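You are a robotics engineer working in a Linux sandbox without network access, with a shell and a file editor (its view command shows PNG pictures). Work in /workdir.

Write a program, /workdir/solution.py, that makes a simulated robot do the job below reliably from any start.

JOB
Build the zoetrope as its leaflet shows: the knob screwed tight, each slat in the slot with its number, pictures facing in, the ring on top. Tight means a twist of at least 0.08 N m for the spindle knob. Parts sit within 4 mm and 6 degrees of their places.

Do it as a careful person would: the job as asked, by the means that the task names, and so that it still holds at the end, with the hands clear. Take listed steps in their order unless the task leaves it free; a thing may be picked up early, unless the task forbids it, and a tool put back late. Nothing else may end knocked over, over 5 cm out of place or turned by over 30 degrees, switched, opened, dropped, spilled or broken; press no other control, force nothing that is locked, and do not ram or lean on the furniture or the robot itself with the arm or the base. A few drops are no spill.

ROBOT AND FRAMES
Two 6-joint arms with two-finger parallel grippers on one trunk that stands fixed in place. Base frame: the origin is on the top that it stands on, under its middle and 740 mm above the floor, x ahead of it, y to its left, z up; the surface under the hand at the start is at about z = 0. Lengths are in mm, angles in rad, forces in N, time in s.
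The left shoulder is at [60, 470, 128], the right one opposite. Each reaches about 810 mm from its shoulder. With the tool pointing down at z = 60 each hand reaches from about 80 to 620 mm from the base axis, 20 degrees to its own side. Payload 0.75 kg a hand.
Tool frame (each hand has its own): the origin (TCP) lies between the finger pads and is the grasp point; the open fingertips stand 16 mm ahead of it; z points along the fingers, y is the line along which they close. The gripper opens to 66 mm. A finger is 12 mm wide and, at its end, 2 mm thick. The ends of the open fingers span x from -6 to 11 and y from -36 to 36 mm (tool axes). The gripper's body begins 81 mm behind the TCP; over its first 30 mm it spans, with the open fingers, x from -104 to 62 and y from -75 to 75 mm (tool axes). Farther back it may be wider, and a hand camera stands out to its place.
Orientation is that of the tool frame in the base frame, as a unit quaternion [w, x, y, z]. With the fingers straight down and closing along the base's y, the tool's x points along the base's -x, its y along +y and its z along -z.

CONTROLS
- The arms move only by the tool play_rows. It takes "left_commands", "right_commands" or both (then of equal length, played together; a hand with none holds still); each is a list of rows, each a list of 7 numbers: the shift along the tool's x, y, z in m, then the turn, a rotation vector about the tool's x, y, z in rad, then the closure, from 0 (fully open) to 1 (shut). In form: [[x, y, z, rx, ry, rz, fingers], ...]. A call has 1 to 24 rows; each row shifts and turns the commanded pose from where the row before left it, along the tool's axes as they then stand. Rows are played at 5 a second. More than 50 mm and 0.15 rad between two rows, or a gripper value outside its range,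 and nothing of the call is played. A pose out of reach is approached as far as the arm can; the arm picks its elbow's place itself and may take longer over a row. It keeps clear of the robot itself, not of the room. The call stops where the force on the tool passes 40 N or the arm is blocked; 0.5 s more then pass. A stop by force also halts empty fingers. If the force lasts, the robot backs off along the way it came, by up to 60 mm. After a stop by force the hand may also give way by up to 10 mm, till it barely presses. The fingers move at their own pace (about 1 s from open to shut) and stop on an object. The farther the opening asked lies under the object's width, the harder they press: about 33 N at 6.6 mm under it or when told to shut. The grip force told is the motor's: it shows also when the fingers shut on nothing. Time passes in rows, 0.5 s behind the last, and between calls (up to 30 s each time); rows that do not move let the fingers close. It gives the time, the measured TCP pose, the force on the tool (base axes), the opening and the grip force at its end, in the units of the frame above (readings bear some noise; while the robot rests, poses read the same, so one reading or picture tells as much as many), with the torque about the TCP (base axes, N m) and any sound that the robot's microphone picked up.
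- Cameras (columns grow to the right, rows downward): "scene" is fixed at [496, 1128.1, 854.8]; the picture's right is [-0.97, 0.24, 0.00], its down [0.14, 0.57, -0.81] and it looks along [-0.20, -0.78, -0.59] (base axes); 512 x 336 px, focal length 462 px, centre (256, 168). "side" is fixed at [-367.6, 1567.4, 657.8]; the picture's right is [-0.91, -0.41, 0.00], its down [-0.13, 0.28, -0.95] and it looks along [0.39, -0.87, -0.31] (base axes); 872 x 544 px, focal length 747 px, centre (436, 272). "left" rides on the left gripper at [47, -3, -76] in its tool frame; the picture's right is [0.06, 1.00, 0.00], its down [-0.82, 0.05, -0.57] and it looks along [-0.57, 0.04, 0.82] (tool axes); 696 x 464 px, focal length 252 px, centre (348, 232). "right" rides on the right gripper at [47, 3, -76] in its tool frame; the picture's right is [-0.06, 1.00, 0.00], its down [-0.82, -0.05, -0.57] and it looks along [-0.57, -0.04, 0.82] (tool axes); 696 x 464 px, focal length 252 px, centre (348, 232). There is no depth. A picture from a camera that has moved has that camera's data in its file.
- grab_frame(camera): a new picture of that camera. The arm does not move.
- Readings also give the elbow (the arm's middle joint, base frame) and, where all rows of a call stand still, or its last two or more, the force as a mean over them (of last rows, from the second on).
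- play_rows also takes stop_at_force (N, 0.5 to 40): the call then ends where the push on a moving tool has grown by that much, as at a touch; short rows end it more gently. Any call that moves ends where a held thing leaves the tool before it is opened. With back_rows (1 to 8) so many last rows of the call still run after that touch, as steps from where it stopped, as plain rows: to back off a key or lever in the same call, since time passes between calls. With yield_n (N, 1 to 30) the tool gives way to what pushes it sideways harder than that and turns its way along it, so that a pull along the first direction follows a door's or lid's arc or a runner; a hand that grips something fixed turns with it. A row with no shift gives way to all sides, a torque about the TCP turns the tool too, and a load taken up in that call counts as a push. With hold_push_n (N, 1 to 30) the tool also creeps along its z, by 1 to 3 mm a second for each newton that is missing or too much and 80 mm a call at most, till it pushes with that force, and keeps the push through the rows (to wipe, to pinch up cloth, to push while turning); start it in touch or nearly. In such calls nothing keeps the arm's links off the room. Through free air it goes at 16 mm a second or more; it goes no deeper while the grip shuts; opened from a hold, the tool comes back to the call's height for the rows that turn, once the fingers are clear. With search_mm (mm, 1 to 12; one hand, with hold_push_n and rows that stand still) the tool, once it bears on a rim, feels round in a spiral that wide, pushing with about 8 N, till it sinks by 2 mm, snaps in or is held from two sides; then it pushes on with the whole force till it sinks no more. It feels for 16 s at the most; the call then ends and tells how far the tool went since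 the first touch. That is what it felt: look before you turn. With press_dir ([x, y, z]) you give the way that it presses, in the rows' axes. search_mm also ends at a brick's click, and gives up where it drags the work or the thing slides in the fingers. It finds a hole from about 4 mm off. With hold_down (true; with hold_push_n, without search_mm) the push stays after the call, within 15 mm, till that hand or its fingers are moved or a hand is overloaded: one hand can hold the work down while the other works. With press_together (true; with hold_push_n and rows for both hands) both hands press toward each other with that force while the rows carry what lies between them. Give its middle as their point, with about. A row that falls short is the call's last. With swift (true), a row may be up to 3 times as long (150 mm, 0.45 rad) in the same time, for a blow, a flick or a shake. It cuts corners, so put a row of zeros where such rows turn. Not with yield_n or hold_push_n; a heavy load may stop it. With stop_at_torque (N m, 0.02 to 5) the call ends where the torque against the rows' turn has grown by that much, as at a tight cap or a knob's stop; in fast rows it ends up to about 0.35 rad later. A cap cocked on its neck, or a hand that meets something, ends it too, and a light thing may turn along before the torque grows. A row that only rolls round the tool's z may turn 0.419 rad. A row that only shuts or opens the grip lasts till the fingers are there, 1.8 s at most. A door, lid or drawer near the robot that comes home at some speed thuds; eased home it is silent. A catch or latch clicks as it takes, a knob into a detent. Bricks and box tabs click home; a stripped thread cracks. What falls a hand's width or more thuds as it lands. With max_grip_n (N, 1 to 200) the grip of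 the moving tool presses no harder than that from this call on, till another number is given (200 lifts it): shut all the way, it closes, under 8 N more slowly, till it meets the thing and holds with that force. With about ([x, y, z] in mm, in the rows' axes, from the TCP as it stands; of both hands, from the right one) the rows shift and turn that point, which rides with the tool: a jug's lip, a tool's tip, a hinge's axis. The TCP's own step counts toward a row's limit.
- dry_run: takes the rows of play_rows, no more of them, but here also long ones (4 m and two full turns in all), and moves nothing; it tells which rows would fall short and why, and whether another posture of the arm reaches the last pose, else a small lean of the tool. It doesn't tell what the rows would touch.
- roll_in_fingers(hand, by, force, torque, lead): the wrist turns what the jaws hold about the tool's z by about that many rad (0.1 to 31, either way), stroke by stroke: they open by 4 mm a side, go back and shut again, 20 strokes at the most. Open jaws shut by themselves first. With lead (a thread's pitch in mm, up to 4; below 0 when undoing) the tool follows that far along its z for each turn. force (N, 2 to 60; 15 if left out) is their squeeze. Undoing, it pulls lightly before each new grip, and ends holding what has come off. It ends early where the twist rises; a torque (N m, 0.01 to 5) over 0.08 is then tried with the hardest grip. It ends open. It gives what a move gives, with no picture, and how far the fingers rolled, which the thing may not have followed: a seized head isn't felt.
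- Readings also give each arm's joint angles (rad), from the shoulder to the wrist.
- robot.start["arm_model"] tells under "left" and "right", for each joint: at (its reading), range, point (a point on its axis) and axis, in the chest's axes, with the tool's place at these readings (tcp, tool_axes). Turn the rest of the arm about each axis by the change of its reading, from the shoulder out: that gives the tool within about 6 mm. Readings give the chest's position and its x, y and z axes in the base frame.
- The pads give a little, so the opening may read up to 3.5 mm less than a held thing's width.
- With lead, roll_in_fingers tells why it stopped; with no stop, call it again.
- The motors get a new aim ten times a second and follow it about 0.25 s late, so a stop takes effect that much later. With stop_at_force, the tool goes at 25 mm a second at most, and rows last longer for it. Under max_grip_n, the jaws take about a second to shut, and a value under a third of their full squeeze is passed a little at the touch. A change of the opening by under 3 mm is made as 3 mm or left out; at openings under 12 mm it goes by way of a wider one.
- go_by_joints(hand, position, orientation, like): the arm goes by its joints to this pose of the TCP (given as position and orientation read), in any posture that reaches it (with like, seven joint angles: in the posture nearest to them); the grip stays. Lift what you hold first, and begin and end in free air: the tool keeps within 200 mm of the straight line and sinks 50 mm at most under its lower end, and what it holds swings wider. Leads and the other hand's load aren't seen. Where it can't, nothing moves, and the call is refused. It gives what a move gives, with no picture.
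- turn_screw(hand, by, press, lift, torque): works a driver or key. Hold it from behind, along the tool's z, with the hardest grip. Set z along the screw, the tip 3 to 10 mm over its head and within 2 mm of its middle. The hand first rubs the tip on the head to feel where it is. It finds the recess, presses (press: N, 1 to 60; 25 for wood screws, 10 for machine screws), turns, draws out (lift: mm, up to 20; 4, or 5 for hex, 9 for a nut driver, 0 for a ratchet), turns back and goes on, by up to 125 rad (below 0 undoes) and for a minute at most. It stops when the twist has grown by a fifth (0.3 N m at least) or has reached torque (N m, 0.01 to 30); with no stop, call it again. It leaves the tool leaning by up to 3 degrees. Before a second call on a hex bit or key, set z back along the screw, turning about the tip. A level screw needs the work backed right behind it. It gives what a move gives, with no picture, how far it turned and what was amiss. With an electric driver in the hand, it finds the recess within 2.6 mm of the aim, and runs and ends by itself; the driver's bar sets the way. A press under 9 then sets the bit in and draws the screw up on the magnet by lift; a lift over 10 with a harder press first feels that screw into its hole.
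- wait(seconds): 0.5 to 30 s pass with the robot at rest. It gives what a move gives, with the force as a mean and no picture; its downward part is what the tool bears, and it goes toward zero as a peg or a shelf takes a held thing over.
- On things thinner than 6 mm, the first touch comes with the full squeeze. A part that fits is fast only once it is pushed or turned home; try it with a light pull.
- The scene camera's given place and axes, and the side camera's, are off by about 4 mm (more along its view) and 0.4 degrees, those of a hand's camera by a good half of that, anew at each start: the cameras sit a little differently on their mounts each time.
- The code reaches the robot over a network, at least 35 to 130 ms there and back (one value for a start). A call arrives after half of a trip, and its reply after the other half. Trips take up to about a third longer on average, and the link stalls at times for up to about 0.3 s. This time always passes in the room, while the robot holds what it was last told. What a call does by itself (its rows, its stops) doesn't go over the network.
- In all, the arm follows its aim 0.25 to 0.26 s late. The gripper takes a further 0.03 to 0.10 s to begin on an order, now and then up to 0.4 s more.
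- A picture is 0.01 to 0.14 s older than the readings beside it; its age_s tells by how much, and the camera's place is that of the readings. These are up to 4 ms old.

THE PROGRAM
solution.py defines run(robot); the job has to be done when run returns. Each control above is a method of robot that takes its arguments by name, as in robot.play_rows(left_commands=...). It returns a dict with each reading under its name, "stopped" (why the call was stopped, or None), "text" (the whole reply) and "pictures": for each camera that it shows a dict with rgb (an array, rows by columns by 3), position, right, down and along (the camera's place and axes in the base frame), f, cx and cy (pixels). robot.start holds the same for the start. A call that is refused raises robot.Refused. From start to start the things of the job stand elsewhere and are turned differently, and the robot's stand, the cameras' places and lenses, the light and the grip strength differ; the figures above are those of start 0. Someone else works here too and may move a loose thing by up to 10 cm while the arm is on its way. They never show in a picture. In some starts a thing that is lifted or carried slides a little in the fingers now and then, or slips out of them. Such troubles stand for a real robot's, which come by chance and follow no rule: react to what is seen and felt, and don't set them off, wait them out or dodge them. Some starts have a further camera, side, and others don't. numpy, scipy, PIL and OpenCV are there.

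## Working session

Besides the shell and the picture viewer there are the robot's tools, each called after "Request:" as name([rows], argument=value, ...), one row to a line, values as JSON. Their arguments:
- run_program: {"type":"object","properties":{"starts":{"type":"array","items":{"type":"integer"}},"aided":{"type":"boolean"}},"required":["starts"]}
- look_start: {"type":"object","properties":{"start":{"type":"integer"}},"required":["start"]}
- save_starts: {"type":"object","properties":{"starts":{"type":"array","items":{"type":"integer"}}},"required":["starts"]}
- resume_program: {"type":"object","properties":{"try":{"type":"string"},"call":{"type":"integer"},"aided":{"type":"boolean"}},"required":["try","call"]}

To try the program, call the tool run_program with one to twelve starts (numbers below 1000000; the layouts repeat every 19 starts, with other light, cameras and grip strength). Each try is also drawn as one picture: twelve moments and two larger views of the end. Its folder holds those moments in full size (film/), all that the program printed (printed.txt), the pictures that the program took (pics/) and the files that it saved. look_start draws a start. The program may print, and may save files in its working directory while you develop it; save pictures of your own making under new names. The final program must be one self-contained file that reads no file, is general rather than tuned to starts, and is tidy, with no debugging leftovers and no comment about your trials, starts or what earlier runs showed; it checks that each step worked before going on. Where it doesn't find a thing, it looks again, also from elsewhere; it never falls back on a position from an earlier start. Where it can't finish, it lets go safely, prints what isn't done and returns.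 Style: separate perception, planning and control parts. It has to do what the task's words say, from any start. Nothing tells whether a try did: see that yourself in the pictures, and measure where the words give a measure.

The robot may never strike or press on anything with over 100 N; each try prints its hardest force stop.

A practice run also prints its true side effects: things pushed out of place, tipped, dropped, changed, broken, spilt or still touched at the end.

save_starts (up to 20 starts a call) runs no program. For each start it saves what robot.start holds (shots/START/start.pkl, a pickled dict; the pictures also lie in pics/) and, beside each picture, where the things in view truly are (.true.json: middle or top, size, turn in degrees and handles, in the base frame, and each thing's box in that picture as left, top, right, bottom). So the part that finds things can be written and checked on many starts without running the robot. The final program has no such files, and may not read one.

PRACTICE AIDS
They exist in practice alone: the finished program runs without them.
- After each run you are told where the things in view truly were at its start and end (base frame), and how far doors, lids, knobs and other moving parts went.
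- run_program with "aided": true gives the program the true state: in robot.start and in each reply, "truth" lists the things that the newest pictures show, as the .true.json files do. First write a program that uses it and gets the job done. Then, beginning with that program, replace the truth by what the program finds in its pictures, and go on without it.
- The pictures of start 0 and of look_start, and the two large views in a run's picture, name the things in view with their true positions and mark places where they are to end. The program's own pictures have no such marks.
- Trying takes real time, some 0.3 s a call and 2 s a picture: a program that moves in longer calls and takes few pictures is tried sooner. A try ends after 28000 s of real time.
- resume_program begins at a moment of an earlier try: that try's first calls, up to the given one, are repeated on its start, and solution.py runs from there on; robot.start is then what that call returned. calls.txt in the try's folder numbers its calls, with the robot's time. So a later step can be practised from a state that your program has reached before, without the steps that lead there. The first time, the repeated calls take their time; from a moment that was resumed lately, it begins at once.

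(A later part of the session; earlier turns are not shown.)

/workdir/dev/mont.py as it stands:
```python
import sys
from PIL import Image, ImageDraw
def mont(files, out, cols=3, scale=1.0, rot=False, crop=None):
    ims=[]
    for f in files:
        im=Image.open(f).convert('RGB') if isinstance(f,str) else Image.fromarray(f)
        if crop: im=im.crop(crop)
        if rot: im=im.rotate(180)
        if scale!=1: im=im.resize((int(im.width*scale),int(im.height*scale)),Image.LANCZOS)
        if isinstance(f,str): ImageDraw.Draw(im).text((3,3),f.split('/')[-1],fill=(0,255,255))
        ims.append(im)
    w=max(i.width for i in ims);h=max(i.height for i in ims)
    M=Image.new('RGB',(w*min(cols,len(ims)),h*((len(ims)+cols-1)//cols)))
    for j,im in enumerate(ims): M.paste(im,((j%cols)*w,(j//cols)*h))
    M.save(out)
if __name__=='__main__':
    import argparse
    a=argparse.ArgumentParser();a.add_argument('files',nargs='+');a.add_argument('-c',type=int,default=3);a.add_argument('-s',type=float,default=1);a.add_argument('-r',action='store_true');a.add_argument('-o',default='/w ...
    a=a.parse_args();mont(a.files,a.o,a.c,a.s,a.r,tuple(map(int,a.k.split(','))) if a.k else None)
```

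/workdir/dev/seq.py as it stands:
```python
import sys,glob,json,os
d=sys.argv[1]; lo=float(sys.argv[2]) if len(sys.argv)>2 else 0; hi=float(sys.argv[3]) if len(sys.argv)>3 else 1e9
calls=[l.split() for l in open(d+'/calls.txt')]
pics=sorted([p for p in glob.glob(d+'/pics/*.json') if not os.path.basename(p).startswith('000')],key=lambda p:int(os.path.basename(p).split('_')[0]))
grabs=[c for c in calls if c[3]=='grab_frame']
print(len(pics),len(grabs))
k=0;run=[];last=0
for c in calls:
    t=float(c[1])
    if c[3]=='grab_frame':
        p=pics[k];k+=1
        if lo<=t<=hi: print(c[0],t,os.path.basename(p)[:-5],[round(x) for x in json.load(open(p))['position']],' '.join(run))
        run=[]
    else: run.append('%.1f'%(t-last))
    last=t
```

View /workdir/tmp/ends1.png

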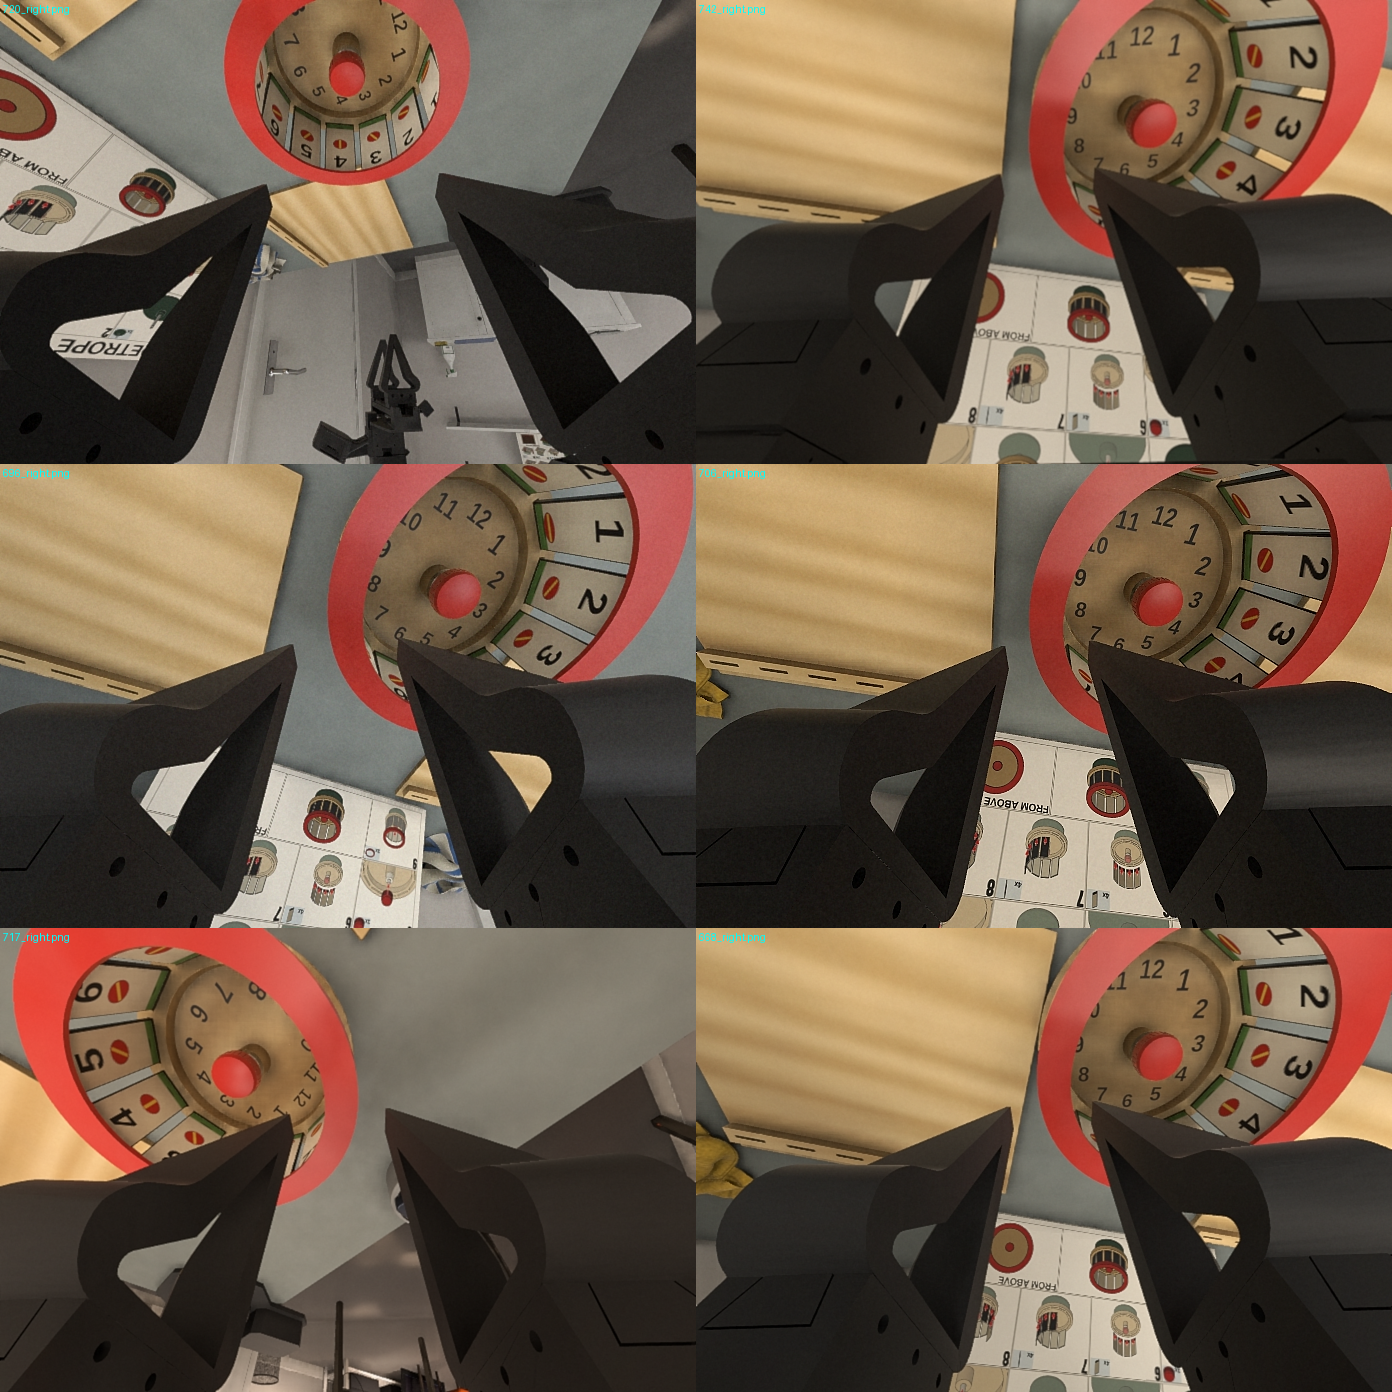

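View /workdir/tmp/ends2.png

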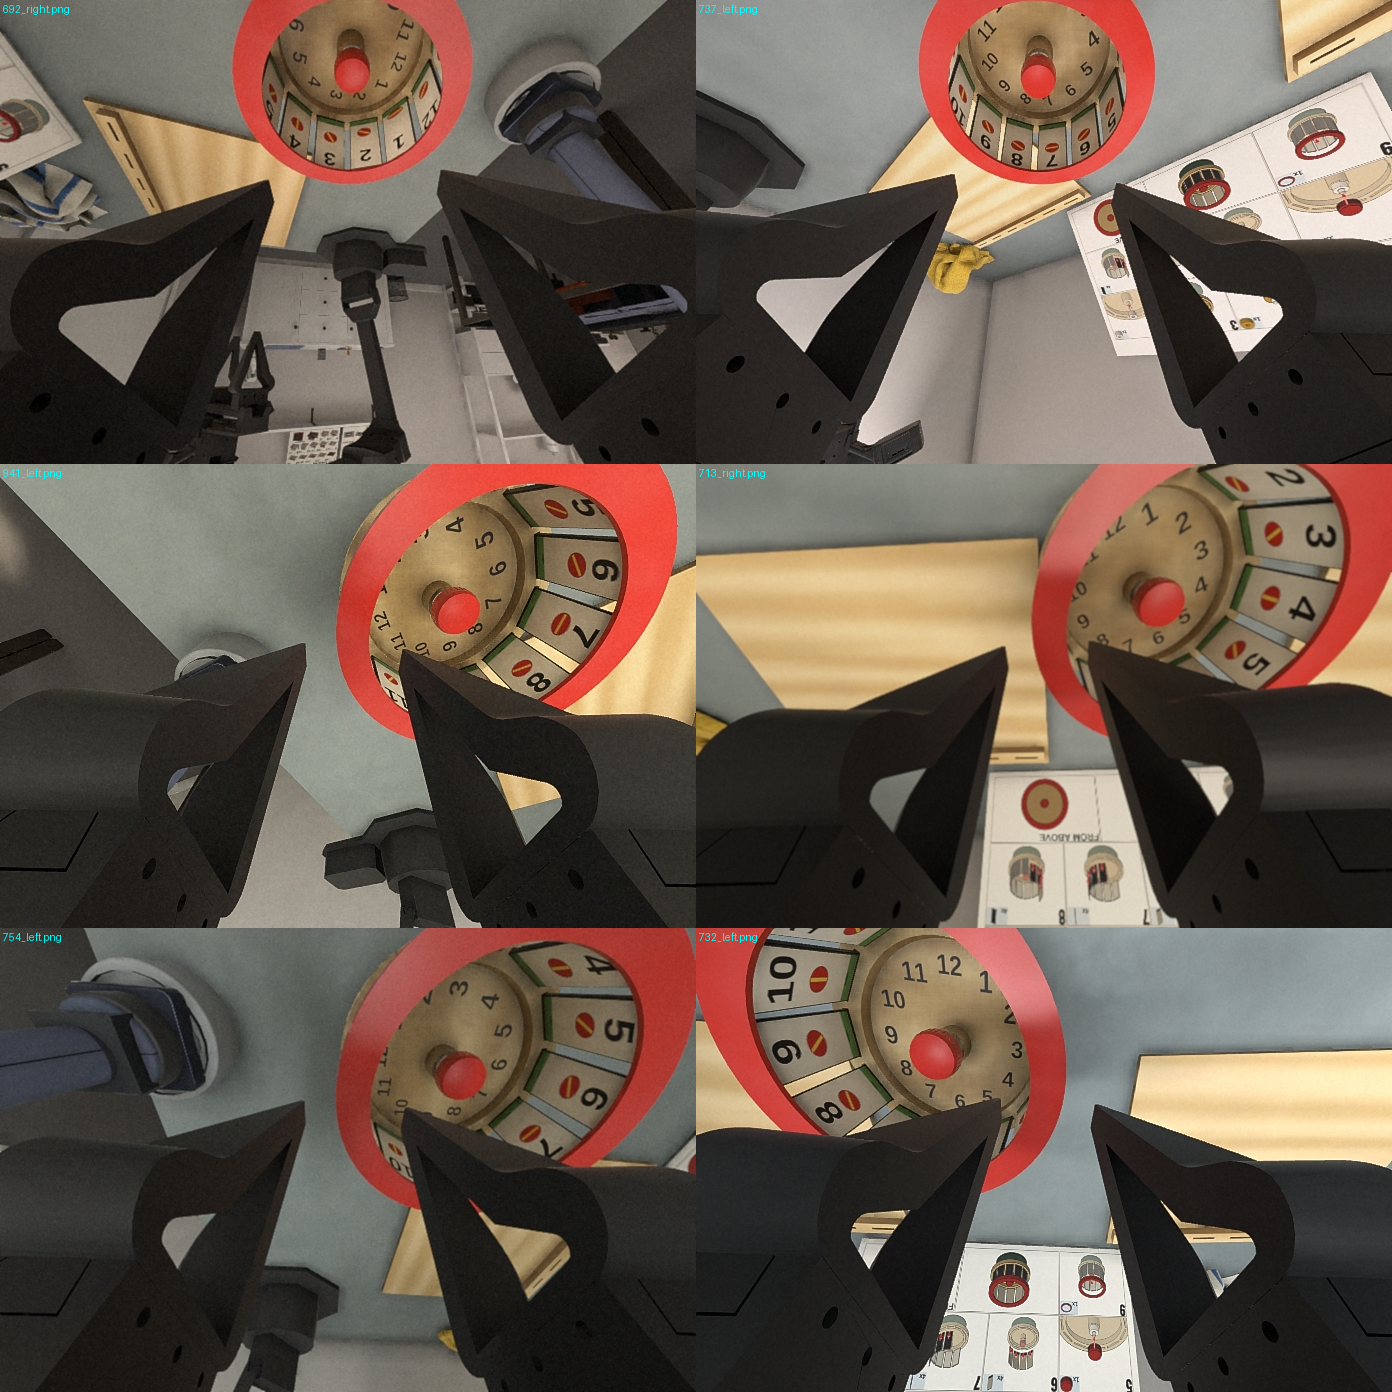

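```bash
cd /workdir && for s in 208 209 212 216 222 224 230; do echo == $s; python dev/seq.py runs/053_start$s 95 2000 | tail -n +2 | awk '{gsub(/_left/,"L",$3); gsub(/_right/,"R",$3); printf "%s%s%s%s%d ", $3,$4,$5,$6,NF-6} END{print ""}'; done
```

```text
== 208
071R[331,-253,204]1 074R[216,-257,263]1 077L[379,214,160]2 080L[348,166,171]1 084R[499,-243,166]2 089L[325,62,176]3 113L[191,90,252]19 115L[143,52,220]1 119L[513,207,144]2 128L[212,39,202]7 142L[210,41,215]12 145L[188,386,152]2 156L[224,40,209]8 158R[320,-258,194]1 180L[190,91,298]19 182L[143,52,270]1 186R[234,-203,319]2 188R[256,-92,265]1 190R[182,-33,278]1 195L[356,158,136]3 204L[210,37,202]7 212L[212,38,210]7 217R[554,-244,134]3 233R[321,-328,150]14 242R[265,31,201]7 253R[266,30,184]9 264R[266,29,180]9 270R[266,29,179]5 279R[266,29,180]7 286R[266,29,179]5 293R[266,29,181]6 301R[266,29,180]6 311R[229,-46,225]9 316R[491,-181,207]3 327R[132,-23,232]10 344R[188,-71,262]15 349L[510,331,212]3 359L[133,40,232]9 376L[144,-1,263]15 380R[487,-344,207]3 390R[141,-39,234]8 402R[191,-66,262]10 406L[512,169,212]3 421L[134,42,234]13 435L[144,-2,261]13 439L[507,439,207]3 450L[135,44,233]9 460L[144,-1,265]9 465R[494,-126,205]3 477R[142,-42,232]11 493R[190,-65,253]14 497L[510,276,213]3 508L[134,42,232]10 520L[145,-6,259]10 524R[488,-290,207]3 538R[143,-43,232]12 550R[191,-66,258]11 554L[508,383,213]3 565L[136,42,232]9 581L[143,-4,256]15 585R[494,-71,204]3 600R[142,-42,231]13 617R[191,-68,258]16 621R[488,-235,208]3 631R[146,-45,231]8 643R[191,-65,256]11 647L[510,222,211]3 660L[134,43,234]11 668L[154,38,255]7 672R[277,-270,149]3 681L[152,192,204]8 682R[226,-81,256]0 688L[151,192,311]5 689R[224,-81,245]0 697R[221,-77,261]7 702R[193,-104,301]3 704R[269,-101,299]1 706R[135,-55,298]1 716R[204,-78,259]9 719R[193,-104,300]2 720R[193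,-104,300]0 
== 209
068R[241,-254,205]1 071R[218,-215,264]1 074L[285,286,161]2 077L[343,117,173]1 081R[256,-475,171]2 083R[218,-438,299]1 085R[225,-430,299]1 091L[225,88,190]3 112L[192,110,254]18 115L[145,70,218]1 118L[318,225,148]2 128L[216,59,200]7 144L[216,60,214]14 148L[124,289,159]2 158L[215,57,211]8 160R[229,-259,200]1 172L[191,111,300]10 175L[147,71,268]1 178R[162,-178,319]2 180R[260,-82,265]1 183R[142,-52,255]1 187L[348,107,138]3 196L[216,58,205]7 206L[216,57,211]8 210R[268,-475,139]3 221R[272,39,191]9 235R[273,38,185]12 246R[273,36,174]9 255R[273,37,175]7 263R[273,37,177]6 271R[274,36,175]6 279R[273,38,176]7 289R[272,38,177]8 300R[224,-34,225]9 303R[195,-93,261]2 307R[402,-176,216]3 317R[146,-35,236]8 336R[212,-64,266]17 339R[153,-142,262]2 341R[228,-135,263]1 346L[416,327,215]3 356L[128,38,231]9 368L[148,-1,265]10 372R[402,-336,212]3 383R[158,-52,236]9 397R[215,-64,258]12 400R[153,-144,263]2 402R[228,-134,263]1 406L[419,163,214]3 416L[130,36,234]8 429L[149,-4,264]12 432L[415,431,213]2 443L[131,37,232]9 453L[147,0,269]9 458R[404,-122,212]3 468R[158,-52,238]9 478R[212,-61,262]9 483L[418,271,214]3 496L[130,38,236]12 509L[148,-2,268]11 513R[403,-284,213]3 522R[158,-53,237]8 536R[213,-65,259]12 540L[417,378,213]3 549L[131,36,234]8 555L[125,42,236]5 568L[150,-2,267]11 571L[150,79,262]2 575R[403,-70,212]3 588R[157,-51,233]11 601R[211,-63,253]12 605R[401,-231,213]3 615R[157,-50,236]9 628R[212,-66,262]11 631R[152,-143,264]2 633R[227,-134,262]1 637L[419,216,217]3 647L[130,39,233]8 657L[149,40,264]9 661R[273,-226,150]3 670L[152,213,204]8 671R[208,-65,261]0 681R[209,-58,267]9 686R[194,-94,299]3 688R[233,-98,301]1 690R[163,-73,299]1 691R[163,-73,299]0 693R[195,-90,297]1 695R[234,-98,300]1 697R[161,-74,299]1 701L[164,78,272]3 709R[230,-194,201]7 710L[162,76,271]0 719L[172,78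,269]8 724L[187,122,302]3 726L[131,72,303]1 728L[263,122,303]1 741R[209,-63,263]12 742R[209,-63,263]0 
== 212
068R[276,-229,242]1 071R[248,-280,267]1 074L[444,498,170]2 077L[216,458,186]1 080R[424,-368,171]2 084L[398,425,301]2 086L[421,491,302]1 090L[224,76,188]2 110L[195,92,252]16 112L[150,55,220]1 116L[452,501,131]2 126L[217,41,201]8 140L[215,45,214]12 143L[143,272,162]2 153L[189,6,210]7 155R[161,-201,148]1 167L[189,8,213]10 169R[162,-201,150]1 182L[195,93,300]11 185L[150,56,268]1 188R[165,-193,316]2 190R[262,-99,267]1 193R[189,-35,278]1 197L[216,454,157]3 216L[285,280,148]16 226L[217,41,202]8 234L[219,41,211]7 239R[425,-352,137]3 248R[279,21,196]8 259R[279,21,179]9 269R[278,21,175]8 278R[278,21,177]7 284R[278,22,175]5 293R[279,21,175]7 302R[278,21,176]7 308R[279,21,173]5 322R[232,-50,223]12 325R[200,-110,262]2 329R[396,-211,211]3 339R[146,-32,234]8 352R[199,-78,261]11 356L[411,321,212]3 366L[142,44,233]8 376L[153,2,255]9 380R[404,-371,212]3 392R[150,-43,230]10 405R[147,-45,234]12 417R[202,-74,252]10 421L[414,160,213]3 434L[143,46,237]11 445L[150,6,261]10 450L[412,433,208]3 460L[144,48,233]9 472L[150,4,254]11 477R[398,-158,212]3 486R[151,-45,234]8 498R[196,-68,253]10 502L[414,269,213]3 513L[143,50,235]10 527L[152,2,256]12 531R[401,-318,212]3 545R[150,-48,232]12 562R[202,-74,259]16 566L[413,377,212]3 576L[142,44,235]8 590L[151,4,262]13 594R[396,-105,209]3 604R[148,-45,233]8 617R[198,-72,253]12 621R[400,-264,210]3 630R[150,-45,234]8 642R[201,-74,257]10 646L[412,215,211]3 658L[142,46,236]11 669L[162,43,256]9 673R[295,-311,152]3 682L[159,198,204]8 683R[215,-79,258]0 690L[158,199,311]6 691R[208,-79,247]0 697L[157,193,206]5 698R[208,-81,249]0 705R[211,-76,265]6 706R[211,-76,265]0 
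== 216
069R[252,-306,265]1 072L[237,449,179]2 075L[193,416,176]1 079R[214,-132,170]2 084L[309,58,187]3 103L[236,85,250]16 106L[192,46,217]1 109L[244,440,143]2 119L[256,32,199]7 134L[253,36,212]13 138L[286,254,160]2 148L[308,27,206]8 151R[252,-272,200]1 165L[236,86,295]12 167L[193,44,265]1 171R[190,-182,320]2 173R[293,-98,264]1 175R[182,-54,253]1 180L[219,407,147]3 197L[296,300,147]14 205L[257,32,199]7 218L[256,32,209]11 224R[250,-77,145]4 242R[274,-292,148]15 252R[324,18,196]8 267R[323,20,180]13 277R[323,19,179]9 285R[323,19,178]6 295R[324,18,177]9 304R[323,18,177]7 312R[323,18,176]6 320R[323,18,178]7 334R[270,-49,222]12 337R[230,-102,261]2 341R[514,-204,217]3 352R[185,-36,235]9 364R[239,-72,252]10 368L[481,324,212]3 382L[189,38,228]12 393L[197,-3,252]10 397R[516,-363,214]3 407R[187,-47,232]8 417R[239,-72,254]9 422L[484,160,210]3 433L[189,41,227]10 445L[197,-4,251]10 449L[476,432,210]3 460L[190,40,231]10 477L[196,1,265]15 480L[184,68,261]2 484R[517,-148,212]3 494R[186,-42,231]8 507R[240,-77,252]12 511L[481,268,212]3 522L[188,39,230]9 540L[196,1,264]17 545R[516,-310,213]3 554R[186,-42,231]8 572R[238,-75,257]17 577L[478,376,211]3 586L[188,38,231]8 597L[199,-6,251]10 600L[185,65,260]2 605R[516,-94,214]3 618R[188,-46,228]12 636R[240,-75,249]17 641R[514,-255,215]3 651R[190,-47,231]9 662R[238,-71,252]10 666L[481,214,210]3 677L[189,41,228]9 686L[211,38,250]8 689L[177,102,262]2 693R[306,-336,150]3 701L[190,185,202]7 702R[254,-76,258]0 711R[257,-72,265]7 715R[229,-102,300]3 717R[268,-113,301]1 719R[200,-76,299]1 731L[259,77,260]11 734L[232,96,300]2 736L[201,72,300]1 737L[200,72,300]0 
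== 222
074L[231,526,189]2 076L[201,566,169]1 079L[144,294,170]1 082R[319,-344,177]2 087L[284,127,190]3 111L[221,83,267]20 114L[152,103,221]1 117L[197,512,142]2 128L[212,86,202]8 139L[209,92,211]9 142L[242,308,160]2 154L[246,89,213]9 156R[240,-220,198]1 176L[197,142,300]17 178L[153,102,266]1 181R[168,-139,321]2 184R[225,-44,265]1 186R[171,-38,254]1 190L[69,220,68]3 209L[300,314,148]16 218L[213,86,202]7 230L[211,88,213]10 234R[393,-359,146]3 238R[319,-344,179]2 241R[404,-266,148]2 250R[268,80,199]7 260R[270,85,186]9 270R[269,80,181]8 277R[269,80,179]5 285R[268,81,179]7 293R[269,80,182]6 300R[268,80,181]5 306R[269,80,180]5 324R[210,9,226]16 327R[196,-54,258]2 332R[448,-120,217]3 343R[165,-25,235]10 355R[232,-27,254]10 359L[430,381,212]3 370L[139,41,231]9 381L[167,5,264]9 385R[450,-284,214]3 395R[176,-34,232]8 403R[173,-36,238]7 415R[235,-27,253]11 420L[438,217,213]3 431L[139,42,232]10 441L[165,10,264]9 445L[428,488,210]2 455L[138,42,229]9 472L[167,7,261]15 475L[167,97,261]2 479R[451,-66,214]3 493R[171,-30,232]12 504R[232,-27,252]10 508L[432,326,212]3 518L[138,41,230]8 534L[165,10,269]15 538R[451,-230,213]3 551R[174,-31,233]11 561R[232,-26,254]9 565L[430,432,213]3 576L[137,42,231]9 586L[166,9,265]9 590R[451,-11,214]3 606R[175,-34,234]14 622R[234,-30,257]15 625R[164,-113,264]2 627R[240,-110,263]1 632R[450,-175,214]3 641R[174,-34,232]8 652R[174,-36,235]10 667R[235,-28,256]14 672L[437,273,212]3 681L[140,44,232]8 689L[153,50,257]7 693R[289,-195,150]3 703L[155,241,204]8 704R[189,-18,255]0 712R[187,-17,259]7 713R[187,-17,259]0 
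== 224
071R[275,-274,264]1 074L[338,247,160]2 077L[541,456,147]1 079L[516,437,147]1 082L[563,520,143]1 086R[235,-394,181]2 088R[240,-339,166]1 092L[485,407,300]2 094L[487,417,299]1 109L[512,423,298]10 112L[513,431,298]1 114L[540,454,154]1 117L[607,491,139]2 148L[512,421,303]24 150L[512,431,302]1 153L[288,42,187]2 177L[192,92,247]21 179L[146,55,214]1 184L[470,231,145]3 194L[213,41,198]8 203L[213,38,210]8 207L[215,434,158]2 216L[189,17,203]8 219R[97,-165,154]1 236L[190,91,296]15 238L[145,54,262]1 241R[228,-202,321]2 243R[254,-94,264]1 245R[180,-34,279]1 250L[290,302,145]3 260L[212,40,197]9 277L[211,42,206]15 281R[241,-384,147]3 294R[263,28,198]11 308R[267,26,180]12 319R[266,25,176]9 326R[266,26,176]6 333R[266,26,175]5 344R[266,26,175]10 355R[265,26,175]9 363R[266,26,177]7 374R[225,-47,222]9 378R[510,-205,214]3 389R[148,-56,232]9 400R[190,-68,256]10 404L[478,307,210]3 415L[139,47,229]9 425L[147,-1,251]9 430R[504,-367,211]3 442R[140,-42,231]11 455R[189,-68,255]11 459L[463,147,208]3 469L[137,44,227]9 482L[147,-3,250]11 485L[142,73,255]2 489L[490,414,208]3 499L[138,44,228]8 510L[145,-2,251]10 514R[512,-151,210]3 528R[142,-45,233]12 540R[190,-66,253]11 544L[473,256,209]3 556L[138,45,231]10 568L[144,-1,252]11 572R[505,-314,212]3 583R[142,-43,230]9 595R[190,-66,251]11 599L[483,362,209]3 608L[136,43,229]8 627L[145,0,254]17 631R[517,-98,208]3 645R[141,-45,234]12 656R[190,-68,253]10 660R[505,-259,212]3 669R[141,-44,228]8 685R[188,-67,250]14 689L[470,201,209]3 700L[137,46,227]10 708L[157,39,247]7 713R[330,-305,151]3 722L[151,194,308]8 723R[225,-81,256]0 731R[224,-78,264]7 735R[192,-104,299]3 737R[267,-103,298]1 739R[133,-56,297]1 753L[154,42,255]12 754L[154,42,255]0 
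== 230
068R[333,-276,208]1 071R[235,-305,264]1 074L[160,366,173]2 077L[195,417,177]1 080R[382,-416,179]2 086L[300,70,188]3 108L[202,96,249]18 110L[155,56,218]1 114L[156,346,140]2 124L[215,36,201]8 136L[212,39,212]10 139L[214,251,159]2 150L[204,31,208]8 152R[93,-155,149]1 164L[202,94,298]9 166L[155,56,265]1 169R[162,-181,318]2 172R[258,-88,262]1 174R[185,-25,275]1 178L[220,412,149]3 197L[293,306,148]15 206L[216,37,199]8 218L[214,37,210]10 223R[390,-407,142]3 235R[271,31,198]10 245R[273,33,180]9 255R[272,31,176]8 263R[272,30,176]6 271R[273,30,176]6 285R[273,32,174]13 294R[273,31,177]7 303R[272,30,176]7 316R[223,-42,218]12 321R[497,-206,211]3 332R[136,-25,228]9 343R[192,-64,254]10 348L[488,330,210]3 358L[151,44,232]9 373L[159,-4,253]13 377R[498,-371,210]3 388R[142,-40,227]9 402R[193,-63,251]13 407L[498,167,211]3 416L[149,41,233]8 429L[158,3,260]11 433L[476,436,208]3 444L[150,45,232]9 456L[160,-2,256]11 460R[498,-152,211]3 473R[142,-38,226]11 490R[193,-64,249]16 494L[490,274,209]3 504L[149,41,231]8 521L[158,1,257]16 526R[497,-317,212]3 538R[141,-37,227]11 549R[191,-60,251]10 554L[484,382,208]3 563L[148,44,233]8 582L[158,0,262]17 586R[497,-97,208]3 599R[142,-38,225]12 616R[192,-66,248]15 620R[497,-260,212]3 629R[143,-40,226]8 641R[189,-62,248]10 645L[497,219,209]3 655L[151,44,233]9 666L[171,42,250]10 671R[180,-237,144]3 680L[142,255,249]8 681R[193,-68,255]0 689R[192,-64,263]7 693R[194,-98,297]3 695R[270,-99,299]1 697R[136,-46,290]1 709R[176,-55,256]10 712R[195,-98,296]2 714R[269,-99,300]1 716R[137,-46,291]1 731L[194,66,260]14 732L[194,66,260]0 
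```

```bash
cd /workdir && python dev/mont.py runs/053_start212/pics/{197,216}_left.png runs/053_start222/pics/{234,241}_right.png runs/052_start207/pics/{195,209,212}_left.png runs/053_start218/pics/{382,394}_left.png runs/053_start209/pics/{686,697}_right.png runs/053_start209/pics/728_left.png -c 4 -s 0.55 -o tmp/m.png
```

```text
(no output)
```

View /workdir/tmp/m.png

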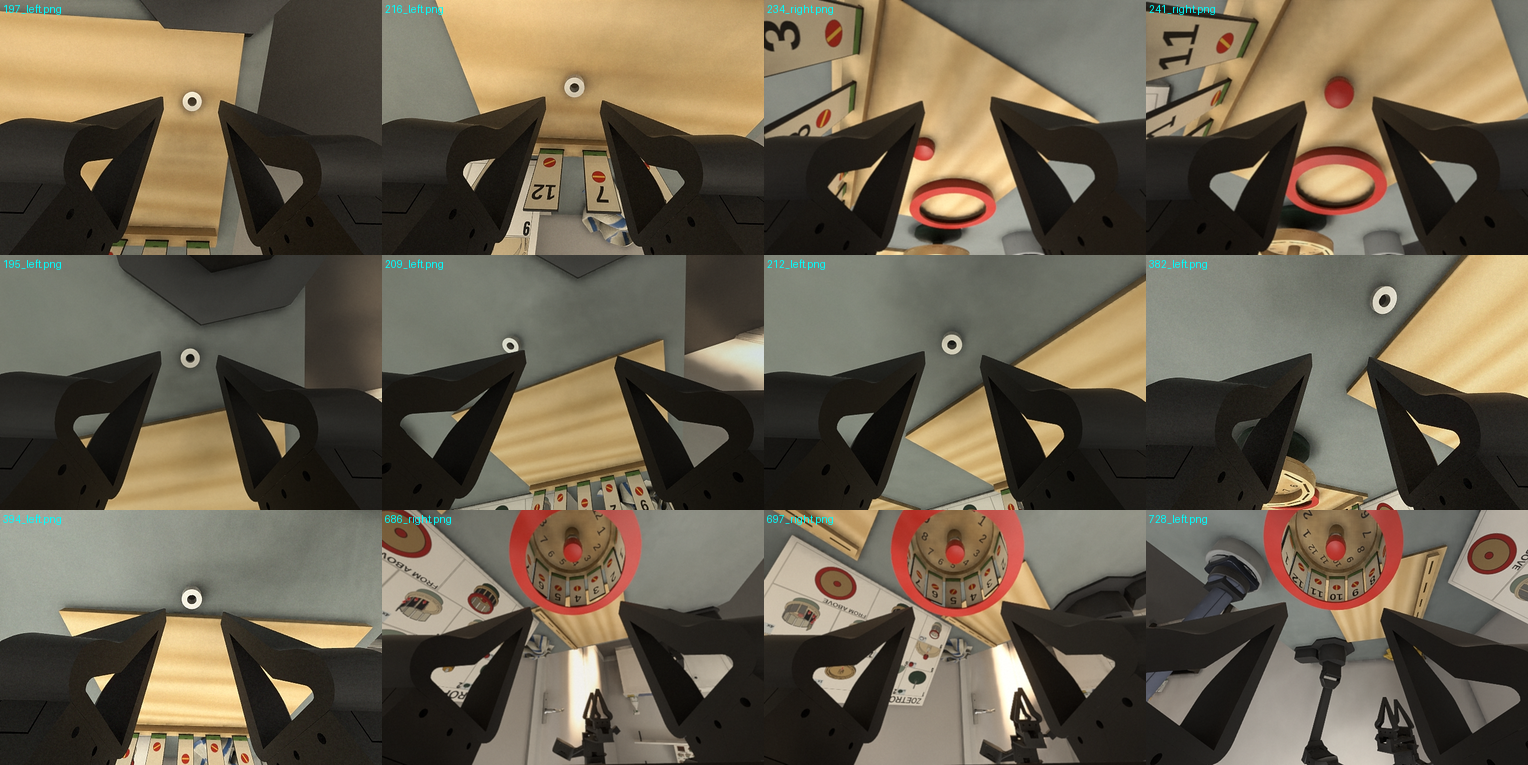

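```bash
cd /workdir && cmp solution.py tmp/final_052.py && cmp solution.py runs/053_start230/solution.py && echo same; grep -n -i "open(\|pickle\|truth\|start [0-9]\|todo" solution.py | grep -v is_open; grep -n "print(" solution.py
```

```text
same
2721:            print(f"Not done: {trouble}.")
2773:        print("The zoetrope is built.")
2776:        print(f"Stopped: {trouble}. Not done: {', '.join(undone)}.")
```

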